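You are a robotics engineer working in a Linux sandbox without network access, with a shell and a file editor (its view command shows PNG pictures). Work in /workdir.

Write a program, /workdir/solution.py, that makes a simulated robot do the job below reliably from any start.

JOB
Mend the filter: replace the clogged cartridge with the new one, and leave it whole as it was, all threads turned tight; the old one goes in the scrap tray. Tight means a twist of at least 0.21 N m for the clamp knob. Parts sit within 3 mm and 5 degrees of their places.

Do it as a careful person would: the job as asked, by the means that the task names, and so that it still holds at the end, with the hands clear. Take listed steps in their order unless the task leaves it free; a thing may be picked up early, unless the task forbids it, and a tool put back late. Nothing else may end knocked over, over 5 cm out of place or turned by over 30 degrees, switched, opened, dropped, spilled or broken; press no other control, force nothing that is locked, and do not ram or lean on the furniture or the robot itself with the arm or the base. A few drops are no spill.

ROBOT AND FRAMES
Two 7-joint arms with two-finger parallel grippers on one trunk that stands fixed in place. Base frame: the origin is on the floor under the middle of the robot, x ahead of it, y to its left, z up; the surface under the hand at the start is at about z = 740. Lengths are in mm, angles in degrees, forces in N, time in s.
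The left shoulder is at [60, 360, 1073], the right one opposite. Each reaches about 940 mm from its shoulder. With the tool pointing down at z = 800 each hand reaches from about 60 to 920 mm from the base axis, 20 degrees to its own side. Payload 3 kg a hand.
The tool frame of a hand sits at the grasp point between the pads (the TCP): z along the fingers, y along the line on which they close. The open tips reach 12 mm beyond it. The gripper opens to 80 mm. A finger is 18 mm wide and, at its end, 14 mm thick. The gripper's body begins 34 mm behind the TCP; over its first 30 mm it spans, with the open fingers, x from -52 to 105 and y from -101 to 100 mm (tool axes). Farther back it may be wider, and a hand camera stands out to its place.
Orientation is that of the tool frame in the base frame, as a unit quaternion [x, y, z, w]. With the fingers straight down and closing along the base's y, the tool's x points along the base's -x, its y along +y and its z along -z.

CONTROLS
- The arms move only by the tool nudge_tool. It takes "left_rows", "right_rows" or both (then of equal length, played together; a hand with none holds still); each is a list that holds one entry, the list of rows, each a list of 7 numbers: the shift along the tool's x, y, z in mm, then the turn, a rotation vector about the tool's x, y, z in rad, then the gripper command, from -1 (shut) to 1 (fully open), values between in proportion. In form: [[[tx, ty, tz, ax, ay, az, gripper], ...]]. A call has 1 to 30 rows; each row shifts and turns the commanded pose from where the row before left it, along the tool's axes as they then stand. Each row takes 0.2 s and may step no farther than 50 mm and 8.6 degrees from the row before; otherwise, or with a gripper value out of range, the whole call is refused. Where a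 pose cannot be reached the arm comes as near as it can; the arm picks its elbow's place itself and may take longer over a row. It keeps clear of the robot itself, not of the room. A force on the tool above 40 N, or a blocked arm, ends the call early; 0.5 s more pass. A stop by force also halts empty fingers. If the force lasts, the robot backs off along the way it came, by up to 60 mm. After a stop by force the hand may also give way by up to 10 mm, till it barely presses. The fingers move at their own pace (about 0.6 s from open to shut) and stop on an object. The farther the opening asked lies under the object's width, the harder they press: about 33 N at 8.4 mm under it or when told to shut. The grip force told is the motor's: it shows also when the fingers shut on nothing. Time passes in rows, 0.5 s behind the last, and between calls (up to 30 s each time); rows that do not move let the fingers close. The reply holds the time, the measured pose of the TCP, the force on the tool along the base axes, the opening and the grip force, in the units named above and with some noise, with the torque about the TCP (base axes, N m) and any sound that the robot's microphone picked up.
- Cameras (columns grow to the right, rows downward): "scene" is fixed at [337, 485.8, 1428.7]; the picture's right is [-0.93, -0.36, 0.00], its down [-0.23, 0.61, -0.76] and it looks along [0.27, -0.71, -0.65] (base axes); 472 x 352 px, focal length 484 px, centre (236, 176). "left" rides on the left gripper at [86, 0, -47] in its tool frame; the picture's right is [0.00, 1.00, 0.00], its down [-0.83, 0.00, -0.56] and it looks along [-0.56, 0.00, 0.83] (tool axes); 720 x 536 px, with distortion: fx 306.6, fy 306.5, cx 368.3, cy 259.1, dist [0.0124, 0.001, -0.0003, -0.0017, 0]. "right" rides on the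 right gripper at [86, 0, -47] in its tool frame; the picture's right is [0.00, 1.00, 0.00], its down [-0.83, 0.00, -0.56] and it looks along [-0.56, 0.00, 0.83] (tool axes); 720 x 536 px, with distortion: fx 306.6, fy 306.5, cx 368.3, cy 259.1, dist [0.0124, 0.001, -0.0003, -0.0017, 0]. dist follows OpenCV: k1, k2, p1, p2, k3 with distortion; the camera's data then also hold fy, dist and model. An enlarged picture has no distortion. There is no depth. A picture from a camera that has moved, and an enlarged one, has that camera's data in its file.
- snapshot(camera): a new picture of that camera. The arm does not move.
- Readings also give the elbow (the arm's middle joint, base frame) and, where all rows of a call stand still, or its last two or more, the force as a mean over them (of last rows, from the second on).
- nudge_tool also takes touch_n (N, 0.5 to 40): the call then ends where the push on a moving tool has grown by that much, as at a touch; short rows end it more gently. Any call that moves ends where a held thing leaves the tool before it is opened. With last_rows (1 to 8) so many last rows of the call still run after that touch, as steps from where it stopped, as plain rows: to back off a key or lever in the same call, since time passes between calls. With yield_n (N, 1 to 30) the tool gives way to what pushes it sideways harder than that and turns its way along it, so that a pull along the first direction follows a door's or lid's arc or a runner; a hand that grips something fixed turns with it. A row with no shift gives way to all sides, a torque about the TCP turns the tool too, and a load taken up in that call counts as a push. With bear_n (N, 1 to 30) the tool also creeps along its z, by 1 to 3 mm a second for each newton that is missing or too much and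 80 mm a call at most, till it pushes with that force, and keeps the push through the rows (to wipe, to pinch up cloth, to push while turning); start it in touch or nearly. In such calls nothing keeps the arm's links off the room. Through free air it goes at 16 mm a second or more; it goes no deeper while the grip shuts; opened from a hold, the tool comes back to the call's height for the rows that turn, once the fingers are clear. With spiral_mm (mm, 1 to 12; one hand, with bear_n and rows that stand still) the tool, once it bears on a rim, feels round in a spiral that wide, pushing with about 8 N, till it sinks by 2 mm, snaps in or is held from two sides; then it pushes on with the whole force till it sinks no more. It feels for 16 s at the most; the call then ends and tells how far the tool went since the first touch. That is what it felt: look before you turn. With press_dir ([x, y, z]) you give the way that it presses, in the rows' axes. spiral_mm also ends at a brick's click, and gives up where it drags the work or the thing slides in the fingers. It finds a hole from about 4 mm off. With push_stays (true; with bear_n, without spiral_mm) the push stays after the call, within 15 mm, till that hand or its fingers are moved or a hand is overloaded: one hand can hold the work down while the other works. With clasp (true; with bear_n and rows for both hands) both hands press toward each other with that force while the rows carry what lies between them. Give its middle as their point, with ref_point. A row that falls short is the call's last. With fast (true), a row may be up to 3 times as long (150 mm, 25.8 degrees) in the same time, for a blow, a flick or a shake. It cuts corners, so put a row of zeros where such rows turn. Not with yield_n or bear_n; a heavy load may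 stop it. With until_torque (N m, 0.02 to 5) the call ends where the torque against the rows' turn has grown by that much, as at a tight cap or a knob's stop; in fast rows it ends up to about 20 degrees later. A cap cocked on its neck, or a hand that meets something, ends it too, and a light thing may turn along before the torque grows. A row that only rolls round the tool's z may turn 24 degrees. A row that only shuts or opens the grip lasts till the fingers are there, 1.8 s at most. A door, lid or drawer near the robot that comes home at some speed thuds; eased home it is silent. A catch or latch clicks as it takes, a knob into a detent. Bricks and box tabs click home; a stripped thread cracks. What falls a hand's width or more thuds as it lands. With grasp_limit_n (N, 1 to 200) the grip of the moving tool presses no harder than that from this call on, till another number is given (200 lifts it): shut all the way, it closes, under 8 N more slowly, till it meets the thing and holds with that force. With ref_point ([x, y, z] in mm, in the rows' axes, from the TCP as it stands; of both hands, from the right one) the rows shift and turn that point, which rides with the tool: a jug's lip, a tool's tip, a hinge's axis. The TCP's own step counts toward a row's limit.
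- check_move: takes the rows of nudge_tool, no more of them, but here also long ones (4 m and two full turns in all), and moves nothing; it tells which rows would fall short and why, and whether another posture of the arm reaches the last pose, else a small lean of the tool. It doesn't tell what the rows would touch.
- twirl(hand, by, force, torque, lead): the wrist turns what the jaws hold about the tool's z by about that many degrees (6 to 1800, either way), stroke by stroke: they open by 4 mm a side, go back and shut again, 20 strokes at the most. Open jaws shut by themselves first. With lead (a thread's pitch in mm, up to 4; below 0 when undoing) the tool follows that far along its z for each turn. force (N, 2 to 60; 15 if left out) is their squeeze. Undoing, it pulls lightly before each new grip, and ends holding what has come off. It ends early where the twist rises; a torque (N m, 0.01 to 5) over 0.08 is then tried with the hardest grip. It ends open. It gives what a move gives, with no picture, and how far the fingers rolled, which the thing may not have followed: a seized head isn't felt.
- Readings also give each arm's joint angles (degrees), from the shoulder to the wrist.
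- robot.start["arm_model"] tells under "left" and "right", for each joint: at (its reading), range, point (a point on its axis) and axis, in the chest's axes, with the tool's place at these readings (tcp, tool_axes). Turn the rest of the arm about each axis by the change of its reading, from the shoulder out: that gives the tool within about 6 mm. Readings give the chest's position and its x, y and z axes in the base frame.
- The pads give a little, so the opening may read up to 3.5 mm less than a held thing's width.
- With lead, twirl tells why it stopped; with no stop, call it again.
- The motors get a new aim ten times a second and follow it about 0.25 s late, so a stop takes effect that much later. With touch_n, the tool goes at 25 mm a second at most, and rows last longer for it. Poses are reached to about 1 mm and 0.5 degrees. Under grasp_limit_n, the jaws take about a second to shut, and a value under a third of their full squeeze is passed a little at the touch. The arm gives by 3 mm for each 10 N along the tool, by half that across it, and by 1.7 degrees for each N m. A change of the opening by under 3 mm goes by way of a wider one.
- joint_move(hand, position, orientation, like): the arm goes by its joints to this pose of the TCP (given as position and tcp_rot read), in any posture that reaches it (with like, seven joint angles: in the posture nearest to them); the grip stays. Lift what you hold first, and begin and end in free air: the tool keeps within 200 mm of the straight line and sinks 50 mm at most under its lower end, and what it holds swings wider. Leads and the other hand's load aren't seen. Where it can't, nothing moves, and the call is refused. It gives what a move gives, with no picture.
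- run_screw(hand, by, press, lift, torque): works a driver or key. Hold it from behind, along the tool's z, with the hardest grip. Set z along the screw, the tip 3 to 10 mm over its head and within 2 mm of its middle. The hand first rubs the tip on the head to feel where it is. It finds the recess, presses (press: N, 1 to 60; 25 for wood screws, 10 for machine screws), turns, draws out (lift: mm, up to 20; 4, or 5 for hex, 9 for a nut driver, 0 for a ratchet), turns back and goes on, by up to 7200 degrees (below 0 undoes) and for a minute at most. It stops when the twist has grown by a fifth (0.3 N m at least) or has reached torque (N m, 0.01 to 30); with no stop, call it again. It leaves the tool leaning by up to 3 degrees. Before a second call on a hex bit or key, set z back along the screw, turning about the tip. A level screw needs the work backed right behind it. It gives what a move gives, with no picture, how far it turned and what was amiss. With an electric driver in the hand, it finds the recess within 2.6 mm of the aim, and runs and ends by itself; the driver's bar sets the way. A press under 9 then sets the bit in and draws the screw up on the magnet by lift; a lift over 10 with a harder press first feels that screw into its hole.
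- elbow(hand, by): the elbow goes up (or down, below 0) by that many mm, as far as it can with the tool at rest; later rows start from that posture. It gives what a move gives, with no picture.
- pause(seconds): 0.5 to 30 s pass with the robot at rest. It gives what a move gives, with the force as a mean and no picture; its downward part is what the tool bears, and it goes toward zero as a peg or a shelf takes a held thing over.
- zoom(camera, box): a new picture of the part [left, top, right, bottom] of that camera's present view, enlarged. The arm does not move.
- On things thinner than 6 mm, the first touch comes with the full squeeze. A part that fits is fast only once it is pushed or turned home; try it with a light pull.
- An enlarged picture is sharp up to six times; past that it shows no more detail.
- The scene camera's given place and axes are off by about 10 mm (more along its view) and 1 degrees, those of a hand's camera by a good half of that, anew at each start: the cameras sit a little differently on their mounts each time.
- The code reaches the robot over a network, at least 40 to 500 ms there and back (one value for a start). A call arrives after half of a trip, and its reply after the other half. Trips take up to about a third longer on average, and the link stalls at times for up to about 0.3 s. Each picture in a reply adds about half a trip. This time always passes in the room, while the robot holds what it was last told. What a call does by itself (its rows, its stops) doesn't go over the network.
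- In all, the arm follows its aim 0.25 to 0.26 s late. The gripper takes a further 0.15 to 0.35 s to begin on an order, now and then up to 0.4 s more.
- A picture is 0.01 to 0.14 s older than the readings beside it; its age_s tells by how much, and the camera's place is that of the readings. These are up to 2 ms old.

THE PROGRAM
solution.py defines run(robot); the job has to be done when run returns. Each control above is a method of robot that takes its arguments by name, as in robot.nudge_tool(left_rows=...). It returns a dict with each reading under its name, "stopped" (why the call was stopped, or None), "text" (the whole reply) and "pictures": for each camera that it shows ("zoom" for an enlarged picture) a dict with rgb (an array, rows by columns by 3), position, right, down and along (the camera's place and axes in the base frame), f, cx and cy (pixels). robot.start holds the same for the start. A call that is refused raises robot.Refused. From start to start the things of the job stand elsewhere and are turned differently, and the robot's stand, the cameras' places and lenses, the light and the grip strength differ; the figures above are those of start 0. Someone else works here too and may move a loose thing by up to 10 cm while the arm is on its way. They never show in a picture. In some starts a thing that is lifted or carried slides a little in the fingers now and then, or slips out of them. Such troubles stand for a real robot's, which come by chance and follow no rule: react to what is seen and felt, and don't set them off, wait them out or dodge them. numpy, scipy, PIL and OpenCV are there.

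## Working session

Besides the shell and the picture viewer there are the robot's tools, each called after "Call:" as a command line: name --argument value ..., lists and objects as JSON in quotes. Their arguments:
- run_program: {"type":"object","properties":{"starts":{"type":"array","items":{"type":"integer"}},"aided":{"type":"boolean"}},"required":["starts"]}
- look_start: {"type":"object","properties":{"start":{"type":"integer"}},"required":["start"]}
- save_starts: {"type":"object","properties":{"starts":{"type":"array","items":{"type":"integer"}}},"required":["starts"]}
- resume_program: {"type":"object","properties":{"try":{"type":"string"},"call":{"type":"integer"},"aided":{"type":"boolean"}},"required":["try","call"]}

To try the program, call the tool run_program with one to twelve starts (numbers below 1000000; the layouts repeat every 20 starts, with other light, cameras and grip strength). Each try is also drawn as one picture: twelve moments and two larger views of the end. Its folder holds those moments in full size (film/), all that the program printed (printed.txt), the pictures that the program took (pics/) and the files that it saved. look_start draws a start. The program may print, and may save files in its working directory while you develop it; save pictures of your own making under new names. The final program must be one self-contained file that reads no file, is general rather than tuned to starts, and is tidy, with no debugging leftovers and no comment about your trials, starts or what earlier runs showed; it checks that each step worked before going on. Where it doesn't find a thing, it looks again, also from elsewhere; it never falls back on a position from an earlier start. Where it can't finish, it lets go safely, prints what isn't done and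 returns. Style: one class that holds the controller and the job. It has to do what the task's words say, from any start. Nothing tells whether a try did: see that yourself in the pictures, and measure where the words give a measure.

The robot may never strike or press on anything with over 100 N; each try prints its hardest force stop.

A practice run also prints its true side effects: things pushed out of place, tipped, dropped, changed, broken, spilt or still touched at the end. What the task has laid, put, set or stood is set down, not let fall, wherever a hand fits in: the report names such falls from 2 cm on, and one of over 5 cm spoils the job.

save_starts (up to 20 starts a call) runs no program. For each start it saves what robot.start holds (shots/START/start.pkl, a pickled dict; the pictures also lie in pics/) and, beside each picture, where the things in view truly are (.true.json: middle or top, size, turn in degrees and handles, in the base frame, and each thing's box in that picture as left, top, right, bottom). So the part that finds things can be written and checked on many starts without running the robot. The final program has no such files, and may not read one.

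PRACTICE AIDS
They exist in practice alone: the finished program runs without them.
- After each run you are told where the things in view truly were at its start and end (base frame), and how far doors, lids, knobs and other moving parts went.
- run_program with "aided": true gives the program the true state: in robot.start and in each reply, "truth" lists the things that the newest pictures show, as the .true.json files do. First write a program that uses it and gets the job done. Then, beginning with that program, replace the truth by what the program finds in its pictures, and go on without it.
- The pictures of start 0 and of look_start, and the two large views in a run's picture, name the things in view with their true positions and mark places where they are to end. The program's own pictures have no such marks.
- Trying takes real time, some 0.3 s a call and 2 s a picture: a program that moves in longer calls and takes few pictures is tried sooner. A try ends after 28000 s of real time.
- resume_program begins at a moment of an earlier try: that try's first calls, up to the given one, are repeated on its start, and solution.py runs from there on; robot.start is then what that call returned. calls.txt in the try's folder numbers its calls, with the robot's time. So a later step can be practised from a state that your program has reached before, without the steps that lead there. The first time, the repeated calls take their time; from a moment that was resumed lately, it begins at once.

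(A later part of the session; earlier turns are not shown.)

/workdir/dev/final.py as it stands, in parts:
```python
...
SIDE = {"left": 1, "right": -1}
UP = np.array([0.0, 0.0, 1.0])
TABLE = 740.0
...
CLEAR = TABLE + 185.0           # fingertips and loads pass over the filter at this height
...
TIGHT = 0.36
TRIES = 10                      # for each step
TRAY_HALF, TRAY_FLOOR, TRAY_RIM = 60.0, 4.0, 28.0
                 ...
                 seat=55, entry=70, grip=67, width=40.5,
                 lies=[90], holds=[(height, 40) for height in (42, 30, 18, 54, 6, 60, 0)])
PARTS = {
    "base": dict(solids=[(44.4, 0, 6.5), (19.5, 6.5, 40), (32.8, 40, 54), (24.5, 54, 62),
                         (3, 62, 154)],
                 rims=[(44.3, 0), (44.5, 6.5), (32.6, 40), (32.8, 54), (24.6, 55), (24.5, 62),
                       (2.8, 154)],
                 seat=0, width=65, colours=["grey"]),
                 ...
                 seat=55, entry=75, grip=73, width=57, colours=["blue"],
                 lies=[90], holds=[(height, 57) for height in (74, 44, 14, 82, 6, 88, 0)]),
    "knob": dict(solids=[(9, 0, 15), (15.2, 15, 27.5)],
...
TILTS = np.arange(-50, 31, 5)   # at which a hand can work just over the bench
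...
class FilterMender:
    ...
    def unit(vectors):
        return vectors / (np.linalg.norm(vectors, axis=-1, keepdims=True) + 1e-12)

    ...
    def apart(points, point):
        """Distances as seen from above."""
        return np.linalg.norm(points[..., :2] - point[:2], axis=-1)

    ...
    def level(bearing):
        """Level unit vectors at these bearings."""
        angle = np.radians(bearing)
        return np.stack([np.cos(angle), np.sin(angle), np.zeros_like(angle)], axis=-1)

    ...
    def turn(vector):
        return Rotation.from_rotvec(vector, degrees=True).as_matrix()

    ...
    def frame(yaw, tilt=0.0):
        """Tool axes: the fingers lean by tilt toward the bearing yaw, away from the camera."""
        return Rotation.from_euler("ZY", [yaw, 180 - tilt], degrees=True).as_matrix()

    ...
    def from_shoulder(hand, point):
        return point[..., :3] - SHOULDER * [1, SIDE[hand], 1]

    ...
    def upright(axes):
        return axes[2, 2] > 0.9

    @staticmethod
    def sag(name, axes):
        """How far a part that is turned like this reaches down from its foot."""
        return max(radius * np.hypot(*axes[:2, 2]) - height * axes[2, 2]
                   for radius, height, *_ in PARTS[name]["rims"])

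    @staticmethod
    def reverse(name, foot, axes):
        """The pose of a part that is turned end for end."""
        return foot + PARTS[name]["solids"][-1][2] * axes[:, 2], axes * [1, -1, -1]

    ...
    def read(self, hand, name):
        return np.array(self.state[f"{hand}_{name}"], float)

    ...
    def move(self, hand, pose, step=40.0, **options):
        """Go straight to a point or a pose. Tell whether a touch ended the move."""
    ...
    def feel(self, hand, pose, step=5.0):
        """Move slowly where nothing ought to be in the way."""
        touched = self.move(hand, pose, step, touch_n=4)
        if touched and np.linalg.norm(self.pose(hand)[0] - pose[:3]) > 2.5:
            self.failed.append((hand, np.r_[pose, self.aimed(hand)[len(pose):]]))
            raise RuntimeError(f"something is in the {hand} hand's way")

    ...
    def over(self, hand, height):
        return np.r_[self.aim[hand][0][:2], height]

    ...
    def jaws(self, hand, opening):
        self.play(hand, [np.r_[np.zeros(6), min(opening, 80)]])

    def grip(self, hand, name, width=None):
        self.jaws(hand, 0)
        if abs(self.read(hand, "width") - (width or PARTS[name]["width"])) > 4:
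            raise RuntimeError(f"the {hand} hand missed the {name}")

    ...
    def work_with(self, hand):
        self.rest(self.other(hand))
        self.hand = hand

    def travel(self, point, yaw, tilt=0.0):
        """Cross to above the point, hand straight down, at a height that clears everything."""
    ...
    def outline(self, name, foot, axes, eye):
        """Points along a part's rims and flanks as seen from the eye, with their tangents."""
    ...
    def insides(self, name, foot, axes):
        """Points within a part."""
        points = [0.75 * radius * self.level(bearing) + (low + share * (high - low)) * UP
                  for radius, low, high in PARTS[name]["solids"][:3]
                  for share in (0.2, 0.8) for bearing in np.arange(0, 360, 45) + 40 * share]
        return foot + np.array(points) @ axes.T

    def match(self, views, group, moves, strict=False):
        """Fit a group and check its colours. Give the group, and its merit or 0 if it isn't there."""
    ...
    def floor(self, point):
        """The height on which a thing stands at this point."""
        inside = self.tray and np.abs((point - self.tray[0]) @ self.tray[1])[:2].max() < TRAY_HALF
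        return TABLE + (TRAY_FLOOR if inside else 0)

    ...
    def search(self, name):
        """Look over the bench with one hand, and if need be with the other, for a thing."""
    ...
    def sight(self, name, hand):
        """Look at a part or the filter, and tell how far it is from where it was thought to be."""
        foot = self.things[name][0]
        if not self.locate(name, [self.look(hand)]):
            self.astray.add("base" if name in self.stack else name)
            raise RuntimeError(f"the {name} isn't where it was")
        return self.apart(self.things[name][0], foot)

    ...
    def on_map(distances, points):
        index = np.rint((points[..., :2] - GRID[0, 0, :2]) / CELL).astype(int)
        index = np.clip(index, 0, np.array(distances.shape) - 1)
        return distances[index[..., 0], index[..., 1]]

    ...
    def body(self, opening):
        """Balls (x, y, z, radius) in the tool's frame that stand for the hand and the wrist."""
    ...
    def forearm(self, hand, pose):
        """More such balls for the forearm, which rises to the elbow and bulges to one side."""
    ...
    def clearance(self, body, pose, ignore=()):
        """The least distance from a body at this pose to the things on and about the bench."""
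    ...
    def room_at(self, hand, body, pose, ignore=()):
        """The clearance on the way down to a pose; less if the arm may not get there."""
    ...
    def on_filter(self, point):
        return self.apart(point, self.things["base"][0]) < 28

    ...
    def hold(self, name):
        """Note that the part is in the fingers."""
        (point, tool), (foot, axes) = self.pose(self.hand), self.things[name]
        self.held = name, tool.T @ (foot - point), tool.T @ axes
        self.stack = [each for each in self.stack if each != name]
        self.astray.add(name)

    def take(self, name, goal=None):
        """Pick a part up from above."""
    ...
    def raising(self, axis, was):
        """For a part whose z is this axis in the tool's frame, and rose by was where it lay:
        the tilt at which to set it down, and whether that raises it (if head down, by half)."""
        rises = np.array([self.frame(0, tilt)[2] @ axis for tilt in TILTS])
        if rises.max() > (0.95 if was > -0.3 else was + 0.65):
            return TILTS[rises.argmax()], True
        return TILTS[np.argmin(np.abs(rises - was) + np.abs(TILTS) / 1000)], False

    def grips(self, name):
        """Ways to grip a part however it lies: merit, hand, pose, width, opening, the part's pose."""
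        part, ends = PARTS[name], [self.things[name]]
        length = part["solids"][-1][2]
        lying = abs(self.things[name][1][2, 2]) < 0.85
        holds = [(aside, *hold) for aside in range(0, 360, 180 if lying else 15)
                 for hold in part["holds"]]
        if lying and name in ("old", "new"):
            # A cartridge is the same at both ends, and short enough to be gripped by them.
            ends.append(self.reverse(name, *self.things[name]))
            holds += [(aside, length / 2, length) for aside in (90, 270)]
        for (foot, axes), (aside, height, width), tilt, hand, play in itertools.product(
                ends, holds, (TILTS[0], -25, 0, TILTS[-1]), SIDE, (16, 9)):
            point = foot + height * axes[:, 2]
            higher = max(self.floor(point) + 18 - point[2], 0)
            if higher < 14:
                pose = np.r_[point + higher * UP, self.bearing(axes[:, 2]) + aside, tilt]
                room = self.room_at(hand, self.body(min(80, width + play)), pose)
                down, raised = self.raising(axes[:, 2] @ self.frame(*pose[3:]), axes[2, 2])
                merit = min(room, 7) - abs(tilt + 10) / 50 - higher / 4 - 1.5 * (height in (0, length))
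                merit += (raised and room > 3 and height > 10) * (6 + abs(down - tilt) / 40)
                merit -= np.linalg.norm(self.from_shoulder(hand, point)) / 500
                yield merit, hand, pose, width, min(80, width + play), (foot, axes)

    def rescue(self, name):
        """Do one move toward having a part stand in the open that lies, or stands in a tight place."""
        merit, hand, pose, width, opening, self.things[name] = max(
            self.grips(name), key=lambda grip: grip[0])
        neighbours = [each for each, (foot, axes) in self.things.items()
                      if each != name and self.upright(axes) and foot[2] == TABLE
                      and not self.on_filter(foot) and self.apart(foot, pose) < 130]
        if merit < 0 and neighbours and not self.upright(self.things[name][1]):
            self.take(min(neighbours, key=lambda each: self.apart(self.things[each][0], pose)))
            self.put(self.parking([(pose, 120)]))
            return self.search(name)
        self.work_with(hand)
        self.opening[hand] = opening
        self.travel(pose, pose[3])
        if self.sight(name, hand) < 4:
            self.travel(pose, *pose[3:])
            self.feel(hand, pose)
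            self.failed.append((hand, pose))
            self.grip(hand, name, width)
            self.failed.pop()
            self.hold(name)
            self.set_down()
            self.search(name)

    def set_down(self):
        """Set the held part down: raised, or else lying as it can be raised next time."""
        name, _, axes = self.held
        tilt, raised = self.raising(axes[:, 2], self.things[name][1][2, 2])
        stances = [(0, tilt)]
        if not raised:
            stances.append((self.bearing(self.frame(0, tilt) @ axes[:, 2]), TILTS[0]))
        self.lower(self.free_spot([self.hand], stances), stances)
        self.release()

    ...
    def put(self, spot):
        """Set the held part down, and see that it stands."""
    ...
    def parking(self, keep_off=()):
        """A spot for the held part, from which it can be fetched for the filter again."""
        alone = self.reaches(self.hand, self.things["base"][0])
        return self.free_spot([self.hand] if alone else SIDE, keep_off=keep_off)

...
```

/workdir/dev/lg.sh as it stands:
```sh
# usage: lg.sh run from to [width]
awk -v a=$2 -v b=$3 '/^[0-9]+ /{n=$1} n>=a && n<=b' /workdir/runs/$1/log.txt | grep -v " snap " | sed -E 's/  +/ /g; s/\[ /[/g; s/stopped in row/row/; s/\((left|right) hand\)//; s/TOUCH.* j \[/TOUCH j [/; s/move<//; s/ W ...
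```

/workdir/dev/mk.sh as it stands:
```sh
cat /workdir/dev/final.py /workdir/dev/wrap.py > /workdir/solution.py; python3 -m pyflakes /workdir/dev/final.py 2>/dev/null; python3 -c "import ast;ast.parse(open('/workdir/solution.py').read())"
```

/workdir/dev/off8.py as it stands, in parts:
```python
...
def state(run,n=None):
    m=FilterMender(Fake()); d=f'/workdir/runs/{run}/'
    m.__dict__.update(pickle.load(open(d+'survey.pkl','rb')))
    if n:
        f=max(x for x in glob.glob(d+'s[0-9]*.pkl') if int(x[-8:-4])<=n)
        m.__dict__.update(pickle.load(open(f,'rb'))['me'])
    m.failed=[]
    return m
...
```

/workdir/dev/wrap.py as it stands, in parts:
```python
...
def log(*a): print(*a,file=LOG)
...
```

```bash
cd /workdir/dev; cat > off10.py <<'E'
from off8 import *
def lie(m,name,c,axis):
    z=m.unit(np.array(axis,float)); x=m.unit(np.cross(z,[0.01,0,1])); A=np.c_[x,np.cross(z,x),z]
    m.things[name]=np.array(c,float)-z*PARTS[name]['solids'][-1][2]/2,A
if __name__=='__main__':
  m=state('022_start139',249); m.held=None; lie(m,'hood',[602.8,61.5,767.5],[.16,-.99,0]); print({k:v[0] for k,v in m.things.items()})
  for x in sorted(m.grips('hood'),key=lambda g:-g[0])[:8]:
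    _,h,pose,w,o,_=x; body=m.body(o); A=m.frame(*pose[3:])
    c=[min(m.clearance(np.array([b+np.r_[up*A[2],0]]),pose) for up in (0,35,70)) for b in body]; k=np.argsort(c)[:3]
    print(round(x[0],1),h,pose,o,[(body[i][:3].tolist(),round(c[i],1)) for i in k],round(m.clearance(np.array(m.forearm(h,pose)),pose)))
E
python3 off10.py; sh lg.sh 022_start139 225 256 200;  grep -h "left the tool" ../runs/02[12]_*/log.txt | grep -v MISHAP | cut -c1-120
```

```text
{'base': array([538.9,  49.8, 740. ]), 'old': array([ 568.6, -122.7,  744. ]), 'plate': array([538.,  50., 855.]), 'hood': array([595.8, 104.9, 767.5]), 'knob': array([484.9, 155.6, 740. ]), 'new': array([539.2,  49.7, 795. ])}
0.9 right [595.8 104.9 767.5  99.2 -25. ] 66 [([9.0, 47.0, 12.0], np.float64(4.3)), ([9.0, 33.0, 12.0], np.float64(4.7)), ([9.0, -33.0, 12.0], np.float64(4.7))] 53
0.7 left [595.8 104.9 767.5 -80.8  30. ] 66 [([-9.0, -47.0, 12.0], np.float64(4.4)), ([-9.0, -33.0, 12.0], np.float64(4.5)), ([-9.0, 33.0, 12.0], np.float64(4.5))] 25
0.5 left [596.7  99.  767.5 -80.8  30. ] 73 [([-9.0, -50.5, 12.0], np.float64(2.6)), ([-9.0, -58.5, -10.0], np.float64(4.3)), ([-9.0, -36.5, 12.0], np.float64(6.0))] 30
0.5 left [596.7  99.  767.5 -80.8  30. ] 66 [([-9.0, -47.0, 12.0], np.float64(2.6)), ([-9.0, -33.0, 12.0], np.float64(4.5)), ([-9.0, 33.0, 12.0], np.float64(4.5))] 30
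-0.3 left [608.9  24.  767.5 -80.8 -25. ] 66 [([9.0, -55.0, -10.0], np.float64(1.4)), ([9.0, -47.0, 12.0], np.float64(1.4)), ([9.0, -33.0, 12.0], np.float64(4.7))] 46
-0.4 left [595.8 104.9 767.5 -80.8  30. ] 73 [([-9.0, -50.5, 12.0], np.float64(3.2)), ([9.0, -50.5, 12.0], np.float64(7.8)), ([-9.0, -36.5, 12.0], np.float64(8.0))] 25
-0.4 right [596.7  99.  767.5  99.2 -25. ] 73 [([9.0, 50.5, 12.0], np.float64(1.4)), ([9.0, 58.5, -10.0], np.float64(3.2)), ([7.333333333333332, 0.0, -34.0], np.float64(5.2))] 49
-0.4 right [596.7  99.  767.5  99.2 -25. ] 66 [([9.0, 47.0, 12.0], np.float64(1.4)), ([9.0, 55.0, -10.0], np.float64(4.0)), ([9.0, 33.0, 12.0], np.float64(4.7))] 49
225 t570 travel<travel l [755.2 126.4 936. ] [-33. -0.] F [0.6 0.3 0.1] Tz 0.0 w 75.1 j [18 41 1 77 -1 62 -14]
 match hood 0.94 1.0 OK [755.3 126.3 740. ]
 locate hood True [755.3 126.3 740. ] ERR [-0.7 0.3 0. ] tilt 0
227 t572 take<fetch l [755.1 126.3 936. ] [-33. -0.] F [-0.3 0.4 0.1] Tz 0.01 w 75.1 j [18 41 1 77 -1 62 -14]
228 t579 feel<take l [754.9 126.5 811. ] [-33. -0.] F [-0.3 -0.2 -0.2] Tz -0.02 w 75.1 j [18 52 1 78 -1 50 -14]
 match hood 0.93 0.94 OK [755.4 126.5 740. ]
230 t581 jaws<grip<take l [754.9 126.4 811. ] [-34. -0.] F [0.1 -0.1 0.2] Tz 0.0 w 57.0 j [18 52 1 78 -1 50 -15]
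231 t584 take<fetch l [754.8 125.8 822.5] [-34. -0.] F [-0.2 0. -1.5] Tz -0.04 w 57.0 j [18 51 2 78 -1 51 -15]
232 t588 take<fetch l [755.9 125.8 995.4] [-34. -0.] F [0.1 0.3 -1.7] Tz 0.02 w 57.0 j [17 38 2 74 -1 69 -15]
 match hood 0.93 0.94 OK [757. 126. 924.3]
 load hood [-1.2 1.2 71. ] ERR [-0. 1. 0.3] tilt 0
234 t592 travel<travel l [650.6 88.8 994.3] [-19. -0.] F [-0.6 -0.8 0.5] Tz 0.02 w 0.1 heard: thud row 8 : the held thing left the tool; the commanded pose is now the measured one j [23 22 2 100 0 58 
MISHAP the left hand was stopped: row 8 : the held thing left the tool; the commanded pose is now the measured one
RECOVER {'hood'} ['new', 'plate']
235 t594 let_go<recover<recover l [651.3 88.9 994.2] [-19. 0.] F [-0.1 -0.2 0.1] Tz 0.0 w 0.1 j [23 22 2 100 0 58 6]
236 t596 jaws<release<let_go l [651.3 89. 994.2] [-19. 0.] F [0. -0.2 0. ] Tz 0.01 w 16.1 j [23 22 2 100 0 58 6]
237 t597 release<let_go l [651.3 88.9 994.2] [-19. 0.] F [0.1 0.1 -0. ] Tz 0.0 w 16.1 j [23 22 2 100 0 58 6]
238 t599 go_high<rest l [651.4 89.1 1060.8] [-19. 0.] F [-0.3 0.3 0.5] Tz 0.0 w 16.1 j [23 18 2 96 0 66 6]
239 t602 go_high<rest l [419.9 399.3 1149. ] [0. 0.] F [-0.6 0.8 0.4] Tz 0.01 w 16.1 j [7 -37 -11 141 -6 75 0]
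240 t605 go_high<lookouts l [480.1 170.1 1120.5] [0. 0.] F [0.5 -0.6 0.1] Tz -0.01 w 16.1 j [18 -17 6 130 2 67 23]
242 t608 go_high<lookouts l [560. 59.5 1070.9] [55. -0.] F [0.6 -0.4 0.1] Tz -0.02 w 16.1 j [18 6 14 111 -2 63 87]
244 t612 go_high<lookouts l [500.7 129.5 1090.8] [-5. -25.] F [-0.2 0.1 0.4] Tz 0.0 w 16.1 j [12 5 12 107 7 92 19]
246 t616 go_high<lookouts l [559.8 229.9 1080.5] [-80. 15.] F [-0.1 0.2 -0.1] Tz 0.01 w 16.1 j [11 -8 0 128 17 56 -78]
248 t620 go_high<lookouts l [620.1 120.2 1060. ] [-140. -0.] F [0.1 0.1 0.1] Tz 0.02 w 16.1 j [17 11 7 106 -2 63 -116]
 match hood strict 0.9 0.99 OK [595.7 104.9 767.3]
 match hood strict 0.9 1.0 OK [595.7 104.9 767.3]
 match hood strict 0.85 0.99 OK [609.9 18. 767.7]
 match hood strict 0.85 0.99 OK [609.9 18. 767.7]
 reversed False
 fallen hood 5 True [602.8 61.5 767.5] axis [0.16, -0.99, 0.0] TRUE [603.0, 61.0, 769.0] 90 249
STEP mount hood
 grip 0.3 left [596.7 99. 767.3 -80.7 30. ] 57
 grip -0.6 right [596.7 99. 767.3 99.3 -25. ] 57
250 t636 travel<travel l [597.1 99.1 937.3] [-81. 0.] F [-0. -0.3 -0.5] Tz -0.06 w 73.2 j [24 18 2 116 -1 46 -54]
 match hood 0.89 1.0 OK [595.5 104.7 767.3]
 locate hood True [595.5 104.7 767.3] ERR [-7.5 43.7 37.3] tilt 90
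252 t639 travel<travel l [596.9 99.2 946.9] [-81. 0.] F [-0.3 -0.1 0.1] Tz -0.01 w 73.2 j [24 17 2 116 -1 48 -54]
253 t641 travel<travel l [597.4 99. 947.2] [-81. 30.] F [0.3 0.1 0. ] Tz -0.01 w 73.2 j [8 14 15 125 44 33 -94]
254 t648 feel<rescue l [597. 99.3 803. ] [-81. 30.] F [-0.4 0.7 0.3] Tz -0.02 w 73.2 row 30 : TOUCH j [8 33 18 121 56 20 -111]
MISHAP something is in the left hand's way
RECOVER set() ['new', 'plate']
255 t650 let_go<recover<recover l [597. 99.2 803.1] [-81. 30.] F [0. 0.8 0.4] Tz -0.04 w 73.2 j [8 33 18 121 56 20 -111]
256 t655 let_go<recover l [597.5 100. 936.5] [-81. 30.] F [-0.1 0.1 0.2] Tz 0.02 w 73.2 j [9 15 14 125 45 32 -96]
36 t75 W102 move<travel<travel r [527.3  86.9 991.1] [-2.  0.] F [ 0.2 -0.8 -0.1] Tz -0.01 w 0.2 heard: thud stopped in 
145 t330 W728 move<lower<put l [753.  124.7 943.5] [-64.  -0.] F [ 0.1  0.1 -0.3] Tz 0.02 w 0.1 stopped in row 2 (left h
337 t794 W1305 move<travel<travel l [ 725.8  140.6 1009.2] [178.  -0.] F [ 0.1 -1.   0.4] Tz 0.03 w 0.0 heard: thud stop
34 t82 W100 move<take<hold_base r [589.7 100.7 877.5] [-4.  0.] F [-0.4 -0.5  0.7] Tz 0.01 w 0.0 stopped in row 7 (right
165 t366 W575 move<take<fetch l [654.4 275.2 931.5] [7. 0.] F [ 0.3  0.1 -0.7] Tz 0.01 w 0.0 stopped in row 12 (left han
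194 t452 W687 move<travel<travel l [702.8 157.7 965.4] [-145.   30.] F [ 0.  -0.6  0.2] Tz 0.0 w 0.1 stopped in row 13 (
385 t927 W1191 move<travel<travel r [ 801.6 -127.8  805.3] [150. -50.] F [-0.5  0.5  2. ] Tz 0.0 w 0.0 hardest press of 
234 t592 W858 move<travel<travel l [650.6  88.8 994.3] [-19.  -0.] F [-0.6 -0.8  0.5] Tz 0.02 w 0.1 heard: thud stopped 
```

```bash
cd /workdir/dev; python3 - <<'E'
s=open('final.py').read()
def rep(a,b):
    global s
    assert s.count(a)==1,(s.count(a),a)
    s=s.replace(a,b)
a=s.index('    def rescue(self, name):'); b=s.index('    def set_down(self):')
s=s[:a]+'''    def shoves(self, name):
        """Ways to push a fallen part into the open, never so that it rolls: merit, hand, poses."""
        (foot, axes), solids = self.things[name], PARTS[name]["solids"]
        middle, inside = foot + solids[-1][2] / 2 * axes[:, 2], self.insides(name, foot, axes)
        balls = np.pad((inside - middle) @ self.frame(0), ((0, 0), (0, 1)))
        height = max(self.floor(middle) + 18, inside[:, 2].max() - 6)
        for bearing in self.bearing(axes[:, 2]) + np.arange(0, 360, 30 if solids[1:] else 180):
            way = self.level(bearing)
            before, *between, after = [
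                self.clearance(balls, np.r_[middle + share * SHOVE * way, 0, 0], [name])
                for share in (0, 0.3, 0.6, 1)]
            if min(*between, after) < min(before, 15) - 3 or self.on_map(
                    self.bench, middle + SHOVE * way) < 50:
                continue
            # A part reaches as far behind its foot as it would sag if this way were up.
            behind = self.sag(name, np.array([np.cross(UP, way), UP, way]) @ axes)
            start = middle - ((middle - foot) @ way + behind + 35) * way
            for aside, tilt, hand in itertools.product(range(0, 360, 90), (-25, 0, 30), SIDE):
                first = np.r_[start[:2], height, bearing + aside, tilt]
                last = first + np.r_[(SHOVE + 15) * way, 0, 0]
                room = min(self.room_at(hand, self.body(0), first),
                           self.room_at(hand, self.body(0), last, [name]))
                if room > 6:
                    yield min(room, 15) + min(after, 40) / 4 - abs(tilt) / 20, hand, first, last

    def shove(self, name, hand, first, last):
        self.work_with(hand)
        self.opening[hand] = 1
        self.travel(first, *first[3:])
        self.feel(hand, first)
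        self.astray.add(name)
        self.move(hand, last, 4, touch_n=6)
        self.move(hand, self.aim[hand][0] + (first - last)[:3] / 8, 5)
        self.move(hand, self.over(hand, CLEAR + 12), 12)

    def regrip_part(self, name, hand, pose, width, opening, place):
        pass

    def rescue(self, name):
        """Do one move toward having a part stand in the open that lies, or stands in a tight place."""
        merit, hand, pose, width, opening, self.things[name] = max(
            self.grips(name), key=lambda grip: grip[0])
        if merit < 3 and not self.upright(self.things[name][1]):
            shoves = sorted(self.shoves(name), key=lambda shove: shove[0])
            neighbours = [each for each, (foot, axes) in self.things.items()
                          if self.upright(axes) and foot[2] == TABLE
                          and not self.on_filter(foot) and self.apart(foot, pose) < 130]
            if shoves:
                self.shove(name, *shoves[-1][1:])
                return self.search(name)
            if merit < 0 and neighbours:
                self.take(min(neighbours, key=lambda each: self.apart(self.things[each][0], pose)))
                self.put(self.parking([(pose, 120)]))
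                return self.search(name)
        self.work_with(hand)
        self.opening[hand] = opening
        self.travel(pose, pose[3])
        if self.sight(name, hand) < 4:
            self.travel(pose, *pose[3:])
            self.feel(hand, pose)
            self.failed.append((hand, pose))
            self.grip(hand, name, width)
            self.failed.pop()
            self.hold(name)
            self.set_down()
            self.search(name)

'''+s[b:]
rep('''    def regrip_part(self, name, hand, pose, width, opening, place):
        pass

''','')
rep('''TRIES = 10 ''','''SHOVE = 55.0                    # a part that lies too tight for a grip is pushed this far
TRIES = 10 ''')
open('final.py','w').write(s)
E
cat > off11.py <<'E'
from off10 import *
cases=[('022_start139',249,'hood',[602.8,61.5,767.5],[.16,-.99,0]),('022_start126',299,'plate',[784.5,-113,754.6],[-.34,.76,-.56]),
('022_start126',377,'plate',[811.9,-132.9,754.6],[-.68,.39,-.63]),
('022_start126',186,'new',[693.3,150.7,760.3],[.82,.58,-.04]),('022_start133',328,'knob',[476.8,40.7,753.6],[.9,.04,.42])]
for run,n,name,c,ax in cases:
    m=state(run,n); m.held=None; lie(m,name,c,ax); print(run,name,c,m.stack)
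    t=time.time(); g=sorted(m.shoves(name),key=lambda g:-g[0]); t=time.time()-t
    print(len(g),round(t,1))
    for x in g[:3]: print('   ',round(x[0],1),*x[1:5])
E
python3 off11.py
```

```text
022_start139 hood [602.8, 61.5, 767.5] ['new', 'plate']
0 0.1
022_start126 plate [784.5, -113, 754.6] ['new']
4 0.3
    25.0 right [789.6 -64.1 767.5 354.1   0. ] [ 782.4 -133.7  767.5  354.1    0. ]
    24.0 right [ 778.6 -170.4  767.5  714.1    0. ] [ 785.8 -100.8  767.5  714.1    0. ]
    22.8 right [ 778.6 -170.4  767.5  534.1  -25. ] [ 785.8 -100.8  767.5  534.1  -25. ]
022_start126 plate [811.9, -132.9, 754.6] ['new']
0 0.2
022_start126 new [693.3, 150.7, 760.3] []
0 0.0
022_start133 knob [476.8, 40.7, 753.6] ['new', 'plate', 'hood']
61 0.4
    25.0 left [425.7  38.4 762.4 272.5   0. ] [495.6  41.5 762.4 272.5   0. ]
    25.0 left [433.6  13.1 762.4 302.5   0. ] [492.6  50.8 762.4 302.5   0. ]
    25.0 right [433.6  13.1 762.4 302.5   0. ] [492.6  50.8 762.4 302.5   0. ]
```

```bash
cd /workdir/dev; python3 - <<'E'
s=open('final.py').read()
def rep(a,b):
    global s
    assert s.count(a)==1,(s.count(a),a)
    s=s.replace(a,b)
rep('''            if min(*between, after) < min(before, 15) - 3 or self.on_map(
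                    self.bench, middle + SHOVE * way) < 50:
                continue
''','''            if (min(between) < 2 or after < before + 3
                    or self.on_map(self.bench, middle + SHOVE * way) < 50):
                continue
''')
rep('''yield min(room, 15) + min(after, 40) / 4 - abs(tilt) / 20, hand, first, last''','''yield min(room, 15) + min(after, 120) / 4 - abs(tilt) / 20, hand, first, last''')
rep('''            if (min(between)''','''            if DEBUG: print(round(bearing),np.array([before,*between,after]),self.on_map(self.bench, middle + SHOVE * way))
            if (min(between)''')
open('/tmp/final.py','w').write(s.replace('DEBUG','1'))
s=s.replace('''            if DEBUG: print(round(bearing),np.array([before,*between,after]),self.on_map(self.bench, middle + SHOVE * way))
''','')
open('final.py','w').write(s)
E
cp off8.py off10.py off11.py /tmp; cd /tmp; python3 off11.py | head -60
```

```text
022_start139 hood [602.8, 61.5, 767.5] ['new', 'plate']
-81 [12.7  9.3  8.4 14.5] 115.10864433221337
99 [12.7 10.  10.  14.5] 150.0
0 0.0
022_start126 plate [784.5, -113, 754.6] ['new']
114 [46.1 50.1 54.  50.2] 80.0
144 [46.1 56.2 69.  52.4] 100.0
174 [46.1 62.5 64.1 42.2] 110.45361017187261
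204 [46.1 61.1 66.8 46.7] 110.0
234 [46.1 56.1 66.1 64.7] 95.0
264 [46.1 48.2 49.  53.2] 65.0
294 [46.1 39.  33.2 24. ] 40.0
324 [46.1 33.2 19.  -3.9] 15.0
354 [ 46.1  29.   14.  -13.9] 5.0
384 [46.1 31.1 13.2 -9.7] 5.0
414 [46.1 31.6 23.2  9. ] 25.0
444 [46.1 39.3 38.2 36.1] 50.0
2 0.2
    28.3 right [789.6 -64.1 767.5 354.1   0. ] [ 782.4 -133.7  767.5  354.1    0. ]
    22.9 right [789.6 -64.1 767.5 534.1 -25. ] [ 782.4 -133.7  767.5  534.1  -25. ]
022_start126 plate [811.9, -132.9, 754.6] ['new']
150 [17.5 32.5 47.  59.6] 75.66372975210778
180 [17.5 33.7 48.7 71.1] 90.0
210 [17.5 32.5 47.5 63.7] 80.0
240 [17.5 27.5 33.7 43.7] 60.0
270 [17.5 17.5 17.5 18.3] 35.0
300 [ 17.5   8.7  -2.5 -16.3] 5.0
330 [ 17.5  -1.3 -16.3 -36.3] -20.0
360 [ 17.5  -2.5 -21.3 -42.5] -25.0
390 [ 17.5  -1.3 -16.3 -36.3] -20.0
420 [ 17.5   8.7  -2.5 -21.3] -5.0
450 [17.5 17.5 14.3 13.7] 30.0
480 [17.5 27.5 30.6 38.7] 55.0
0 0.2
022_start126 new [693.3, 150.7, 760.3] []
35 [64.4 80.8 93.3 89.4] 105.47511554864494
215 [64.4 48.2 32.1 11. ] 155.0
0 0.0
022_start133 knob [476.8, 40.7, 753.6] ['new', 'plate', 'hood']
3 [72.  64.6 59.3 55.2] 120.41594578792296
33 [72.  73.  76.3 83.4] 126.58988901172164
63 [ 72.   80.9  91.2 106.7] 100.0
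93 [ 72.   86.4 101.3 121.6] 75.16648189186454
123 [ 72.   88.5 104.9 126.9] 45.27692569068709
153 [ 72.   86.6 101.6 122. ] 33.54101966249685
183 [ 72.   81.2  91.8 107.5] 20.0
213 [72.  73.3 76.9 84.9] 31.622776601683796
243 [72.  64.9 59.9 57.2] 50.0
273 [72.  58.2 45.4 30.5] 80.15609770940699
303 [72.  55.6 39.3 17.9] 105.1189802081432
333 [72.  58.  44.9 29.7] 125.0
19 0.1
    43.8 right [479.1 -10.7 762.4  92.5 -25. ] [476.   59.2 762.4  92.5 -25. ]
    43.8 left [479.1 -10.7 762.4 182.5 -25. ] [476.   59.2 762.4 182.5 -25. ]
    43.8 right [479.1 -10.7 762.4 182.5 -25. ] [476.   59.2 762.4 182.5 -25. ]
```

```bash
cd /workdir/dev; python3 - <<'E'
s=open('final.py').read()
def rep(a,b):
    global s
    assert s.count(a)==1,(s.count(a),a)
    s=s.replace(a,b)
a=s.index('    def shoves(self, name):'); b=s.index('    def set_down(self):')
s=s[:a]+'''    def shoves(self, name):
        """Ways to push a fallen part aside, never so that it rolls: about the merit of the grip
        that it then allows, the hand, and its first and last pose."""
        (foot, axes), solids = self.things[name], PARTS[name]["solids"]
        middle, inside = foot + solids[-1][2] / 2 * axes[:, 2], self.insides(name, foot, axes)
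        balls = np.pad((inside - middle) @ self.frame(0), ((0, 0), (0, 1)))
        height = max(self.floor(middle) + 18, inside[:, 2].max() - 6)
        for bearing in self.bearing(axes[:, 2]) + np.arange(0, 360, 30 if solids[1:] else 180):
            way = self.level(bearing)
            if self.on_map(self.bench, middle + SHOVE * way) < 50 or any(
                    self.clearance(balls, np.r_[middle + share * SHOVE * way, 0, 0], [name]) < 2
                    for share in (0.3, 0.6, 1)):
                continue
            self.things[name] = foot + SHOVE * way, axes
            merit = max(grip[0] for grip in self.grips(name))
            self.things[name] = foot, axes
            # A part reaches as far behind its foot as it would sag if this way were up.
            behind = self.sag(name, np.array([np.cross(UP, way), UP, way]) @ axes)
            start = middle - ((middle - foot) @ way + behind + 35) * way
            for aside, tilt, hand in itertools.product(range(0, 360, 90), (-25, 0, 30), SIDE):
                first = np.r_[start[:2], height, bearing + aside, tilt]
                last = first + np.r_[(SHOVE + 15) * way, 0, 0]
                room = min(self.room_at(hand, self.body(0), first),
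                           self.room_at(hand, self.body(0), last, [name]))
                if room > 6:
                    yield merit - 5 + min(room, 15) / 5 - abs(tilt) / 30, hand, first, last

    def shove(self, name, hand, first, last):
        """Push a part aside with the fingers shut."""
        self.work_with(hand)
        self.opening[hand] = 1
        self.travel(first, *first[3:])
        self.feel(hand, first)
        self.astray.add(name)
        self.move(hand, last, 4, touch_n=6)
        self.move(hand, self.aim[hand][0] + (first - last)[:3] / 8, 5)
        self.move(hand, self.over(hand, CLEAR + 12), 12)

    def rescue(self, name):
        """Do one move toward having a part stand in the open that lies, or stands in a tight place."""
        merit, hand, pose, width, opening, self.things[name] = max(
            self.grips(name), key=lambda grip: grip[0])
        if merit < 3 and not self.upright(self.things[name][1]):
            shoves = [shove for shove in self.shoves(name) if shove[0] > merit]
            neighbours = [each for each, (foot, axes) in self.things.items()
                          if self.upright(axes) and foot[2] == TABLE
                          and not self.on_filter(foot) and self.apart(foot, pose) < 130]
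            if shoves:
                self.shove(name, *max(shoves, key=lambda shove: shove[0])[1:])
                return self.search(name)
            if merit < 0 and neighbours:
                self.take(min(neighbours, key=lambda each: self.apart(self.things[each][0], pose)))
                self.put(self.parking([(pose, 120)]))
                return self.search(name)
        self.work_with(hand)
        self.opening[hand] = opening
        self.travel(pose, pose[3])
        if self.sight(name, hand) < 4:
            self.travel(pose, *pose[3:])
            self.feel(hand, pose)
            self.failed.append((hand, pose))
            self.grip(hand, name, width)
            self.failed.pop()
            self.hold(name)
            self.set_down()
            self.search(name)

'''+s[b:]
open('final.py','w').write(s)
E
python3 off11.py
cat > off12.py <<'E'
# random drops about the filter: how good are the grips?
from off10 import *
import re
rng=np.random.default_rng(1); out=[]
for d in sorted(glob.glob('/workdir/runs/022_*')):
    run=d.split('/')[-1]; L=open(d+'/log.txt').read().split('\n'); n=0; at={}
    for l in L:
        if re.match(r'\d+ ',l): n=int(l.split()[0])
        if l.startswith('STEP mount') and l.split()[2] not in at: at[l.split()[2]]=n
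    for name,n in at.items():
        for k in range(3):
            m=state(run,n); m.held=None; base=m.things['base'][0]; park=m.things[name][0]
            for _ in range(300):
                tilt=rng.choice(PARTS[name]['lies']); A=m.turn(tilt*m.level(rng.uniform(0,360)))
                c=base+(park-base)*rng.uniform(0,1)+np.r_[rng.normal(0,40,2),0]; c[2]=TABLE
                foot=c+m.sag(name,A)*UP-A[:,2]*[1,1,0]*PARTS[name]['solids'][-1][2]/2
                P,_=m.outline(name,foot,A,c+500*UP); P=np.vstack([P,m.outline(name,foot,A,c+500*m.level(m.bearing(A[:,2])+90))[0],m.outline(name,foot,A,c+500*m.level(m.bearing(A[:,2])))[0]])
                g=m.clearance(np.pad((P-c)@m.frame(0),((0,0),(0,1))),np.r_[c,0,0],[name])
                if g>0 and (k or g<4) and m.on_map(m.bench,c)>25: break
            m.things[name]=foot,A
            G=max(m.grips(name),key=lambda g:g[0]); S=None
            if G[0]<3: S=max([s[0] for s in m.shoves(name)],default=None)
            out.append((name,k,G[0],S))
            if G[0]<3: print(run,name,tilt,'gap',round(g),'from base',round(m.apart(c,base)),'grip',round(G[0],1),'shove',S and round(S,1),flush=True)
print(len(out))
E
time python3 off12.py
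```

```text
022_start139 hood [602.8, 61.5, 767.5] ['new', 'plate']
1 0.6
    -1.3 left [590.2 139.5 783.1 189.2  30. ] [601.4  70.4 783.1 189.2  30. ]
022_start126 plate [784.5, -113, 754.6] ['new']
4 0.7
    -12.9 right [789.6 -64.1 767.5 354.1   0. ] [ 782.4 -133.7  767.5  354.1    0. ]
    -14.5 right [789.6 -64.1 767.5 534.1 -25. ] [ 782.4 -133.7  767.5  534.1  -25. ]
    -33.0 right [ 778.6 -170.4  767.5  714.1    0. ] [ 785.8 -100.8  767.5  714.1    0. ]
022_start126 plate [811.9, -132.9, 754.6] ['new']
0 0.5
022_start126 new [693.3, 150.7, 760.3] []
4 1.0
    10.4 left [747.  188.7 770.3 215.3   0. ] [689.9 148.3 770.3 215.3   0. ]
    10.4 left [747.  188.7 770.3 395.3   0. ] [689.9 148.3 770.3 395.3   0. ]
    9.9 left [747.  188.7 770.3 395.3 -25. ] [689.9 148.3 770.3 395.3 -25. ]
022_start133 knob [476.8, 40.7, 753.6] ['new', 'plate', 'hood']
61 0.6
    10.5 left [454.2  -2.8 762.4 332.5   0. ] [486.4  59.3 762.4 332.5   0. ]
    10.5 right [454.2  -2.8 762.4 332.5   0. ] [486.4  59.3 762.4 332.5   0. ]
    10.5 left [502.3  89.8 762.4 332.5   0. ] [470.   27.7 762.4 332.5   0. ]
022_start120 plate 125 gap 1 from base 58 grip -7.1 shove None
022_start120 knob 90 gap 0 from base 51 grip -19.8 shove None
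022_start121 new 90 gap 3 from base 84 grip -0.7 shove None
022_start121 plate 125 gap 0 from base 67 grip -3.3 shove None
022_start121 knob 64 gap 2 from base 60 grip -14.0 shove 8.1
022_start122 plate 125 gap 29 from base 91 grip -14.6 shove None
022_start122 hood 90 gap 3 from base 61 grip -1.9 shove None
022_start123 plate 180 gap 4 from base 57 grip -3.1 shove None
022_start123 plate 125 gap 30 from base 125 grip 1.6 shove 4.6
022_start123 knob 64 gap 16 from base 80 grip -1.2 shove None
022_start125 new 90 gap 2 from base 97 grip -3.8 shove None
022_start125 new 90 gap 5 from base 123 grip -3.9 shove None
022_start125 plate 125 gap 4 from base 114 grip -6.7 shove None
022_start125 knob 64 gap 0 from base 57 grip -7.2 shove 7.9
022_start126 new 90 gap 8 from base 99 grip -7.7 shove None
022_start126 knob 64 gap 2 from base 60 grip -8.9 shove None
022_start131 plate 125 gap 3 from base 62 grip -8.5 shove None
022_start131 hood 90 gap 3 from base 85 grip 2.0 shove None
022_start131 knob 90 gap 1 from base 58 grip -12.0 shove None
022_start131 knob 90 gap 1 from base 63 grip -6.7 shove None
022_start133 new 90 gap 10 from base 304 grip 1.7 shove None
022_start133 plate 125 gap 1 from base 173 grip -13.5 shove None
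022_start133 plate 125 gap 16 from base 181 grip -7.1 shove 7.0
022_start133 knob 90 gap 3 from base 61 grip -22.3 shove None
022_start134 knob 64 gap 4 from base 60 grip -16.4 shove None
022_start137 plate 180 gap 3 from base 56 grip -3.4 shove None
022_start137 plate 125 gap 59 from base 297 grip -2.6 shove 7.3
022_start139 new 90 gap 9 from base 68 grip 1.1 shove None
022_start139 plate 125 gap 1 from base 88 grip -0.1 shove None
022_start139 plate 125 gap 58 from base 126 grip -2.9 shove -5.4
141
real	0m58.510s
user	0m55.794s
sys	0m2.895s
```

```bash
cd /workdir/dev; python3 - <<'E'
s=open('final.py').read()
def rep(a,b):
    global s
    assert s.count(a)==1,(s.count(a),a)
    s=s.replace(a,b)
rep('''    def sag(name, axes):
        """How far a part that is turned like this reaches down from its foot."""
        return max(radius * np.hypot(*axes[:2, 2]) - height * axes[2, 2]
                   for radius, height, *_ in PARTS[name]["rims"])
''','''    def extent(name, axes, way=-UP):
        """How far a part that is turned like this reaches from its foot, downward or that way."""
        x, y, z = way @ axes
        return max(radius * np.hypot(x, y) + height * z for radius, height, *_ in PARTS[name]["rims"])
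''')
rep('''            # A part reaches as far behind its foot as it would sag if this way were up.
            behind = self.sag(name, np.array([np.cross(UP, way), UP, way]) @ axes)
            start = middle - ((middle - foot) @ way + behind + 35) * way
''','''            start = middle - ((middle - foot) @ way + self.extent(name, axes, -way) + 35) * way
''')
s=s.replace('self.sag(','self.extent(')
rep('''    def grip(self, hand, name, width=None):
        self.jaws(hand, 0)
        if abs(self.read(hand, "width") - (width or PARTS[name]["width"])) > 4:
''','''    def grip(self, hand, name, widths=None):
        self.jaws(hand, 0)
        least, most = widths or (PARTS[name]["width"] - 4, PARTS[name]["width"] + 4)
        if not least < self.read(hand, "width") < most:
''')
a=s.index('    def grips(self, name):'); b=s.index('    def shoves(self, name):')
s=s[:a]+'''    def holds(self, name, foot, axes):
        """Where the fingers can close on a part: point, yaw, width, and whether it is a sure hold."""
        length, lying = PARTS[name]["solids"][-1][2], abs(axes[2, 2]) < 0.85
        middle = foot + length / 2 * axes[:, 2]
        for aside in range(0, 360, 15):
            yaw = self.bearing(axes[:, 2]) + aside
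            if aside % 180 == 0 or not lying:
                for height, width in PARTS[name]["holds"]:
                    yield foot + height * axes[:, 2], yaw, width, 0 < height < length + 5
            else:
                across = self.level(yaw + 90)
                ahead, behind = (self.extent(name, axes, way) for way in (across, -across))
                if ahead + behind < 64:
                    shift = (foot - middle) @ across + (ahead - behind) / 2
                    yield middle + shift * across, yaw, ahead + behind, False

    def grips(self, name):
        """Ways to grip a part however it lies: merit, hand, pose, width, opening, the part's pose."""
        ends = [self.things[name]]
        if name in ("old", "new") and not self.upright(self.things[name][1]):
            # A cartridge is the same at both ends.
            ends.append(self.reverse(name, *self.things[name]))
        for (foot, axes), tilt, hand, play in itertools.product(
                ends, (TILTS[0], -25, 0, TILTS[-1]), SIDE, (16, 9)):
            for point, yaw, width, sure in self.holds(name, foot, axes):
                higher = max(self.floor(point) + 18 - point[2], 0)
                if higher < 14:
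                    pose, opening = np.r_[point + higher * UP, yaw, tilt], min(80, width + play)
                    room = self.room_at(hand, self.body(opening), pose)
                    down, raised = self.raising(axes[:, 2] @ self.frame(yaw, tilt), axes[2, 2])
                    merit = min(room, 7) - abs(tilt + 10) / 50 - higher / 4 - 1.5 * (not sure)
                    merit += (raised and sure and room > 3) * (6 + abs(down - tilt) / 40)
                    merit -= np.linalg.norm(self.from_shoulder(hand, point)) / 500
                    yield merit, hand, pose, width, opening, (foot, axes)

'''+s[b:]
rep('''            self.grip(hand, name, width)
''','''            self.grip(hand, name, (12, width + 4))
''')
rep("for height in (42, 30, 18, 54, 6, 60, 0)])","for height in (42, 30, 18, 54, 6)])")
rep("for height in (74, 44, 14, 82, 6, 88, 0)]),","for height in (74, 44, 14, 82, 6)]),")
rep('''                for height, width in PARTS[name]["holds"]:
                    yield foot + height * axes[:, 2], yaw, width, 0 < height < length + 5
''','''                for height, width in PARTS[name]["holds"]:
                    yield foot + height * axes[:, 2], yaw, width, True
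                if lying and length > 50:
                    for height in (0, length):
                        yield foot + height * axes[:, 2], yaw, width, False
''')
open('final.py','w').write(s)
E
sed -i 's/m\.sag(/m.extent(/' off12.py; time python3 off12.py
```

```text
022_start120 plate 125 gap 1 from base 58 grip 1.0 shove None
022_start120 knob 90 gap 0 from base 51 grip -16.4 shove None
022_start121 new 90 gap 3 from base 84 grip -0.7 shove None
022_start121 plate 125 gap 0 from base 67 grip -2.7 shove None
022_start121 knob 64 gap 2 from base 60 grip 2.3 shove 8.1
022_start122 plate 125 gap 29 from base 91 grip 2.8 shove None
022_start122 hood 90 gap 3 from base 61 grip -1.9 shove None
022_start123 plate 180 gap 4 from base 57 grip -3.1 shove None
022_start123 knob 64 gap 16 from base 80 grip 0.9 shove None
022_start125 new 90 gap 2 from base 97 grip -3.8 shove None
022_start125 new 90 gap 5 from base 123 grip -5.4 shove None
022_start125 plate 125 gap 4 from base 114 grip 0.9 shove None
022_start125 knob 64 gap 0 from base 57 grip 2.6 shove 7.9
022_start126 new 90 gap 8 from base 99 grip -9.2 shove None
022_start126 knob 64 gap 2 from base 60 grip -2.4 shove None
022_start131 new 90 gap 7 from base 69 grip 2.2 shove None
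022_start131 plate 125 gap 3 from base 62 grip 2.1 shove None
022_start131 hood 90 gap 3 from base 85 grip 2.0 shove None
022_start131 knob 90 gap 1 from base 58 grip -1.9 shove None
022_start131 knob 90 gap 1 from base 63 grip 3.0 shove None
022_start133 plate 125 gap 1 from base 173 grip 2.7 shove None
022_start133 plate 125 gap 16 from base 181 grip 3.0 shove 10.2
022_start133 knob 90 gap 3 from base 61 grip -9.3 shove None
022_start134 knob 64 gap 4 from base 60 grip -2.4 shove None
022_start137 plate 180 gap 3 from base 56 grip -3.4 shove None
022_start137 plate 125 gap 59 from base 297 grip 2.7 shove 10.6
022_start139 new 90 gap 9 from base 68 grip 1.1 shove None
022_start139 plate 125 gap 1 from base 88 grip 2.8 shove None
022_start139 plate 125 gap 58 from base 126 grip 2.7 shove -1.7
141
real	2m3.029s
user	1m57.278s
sys	0m5.655s
```

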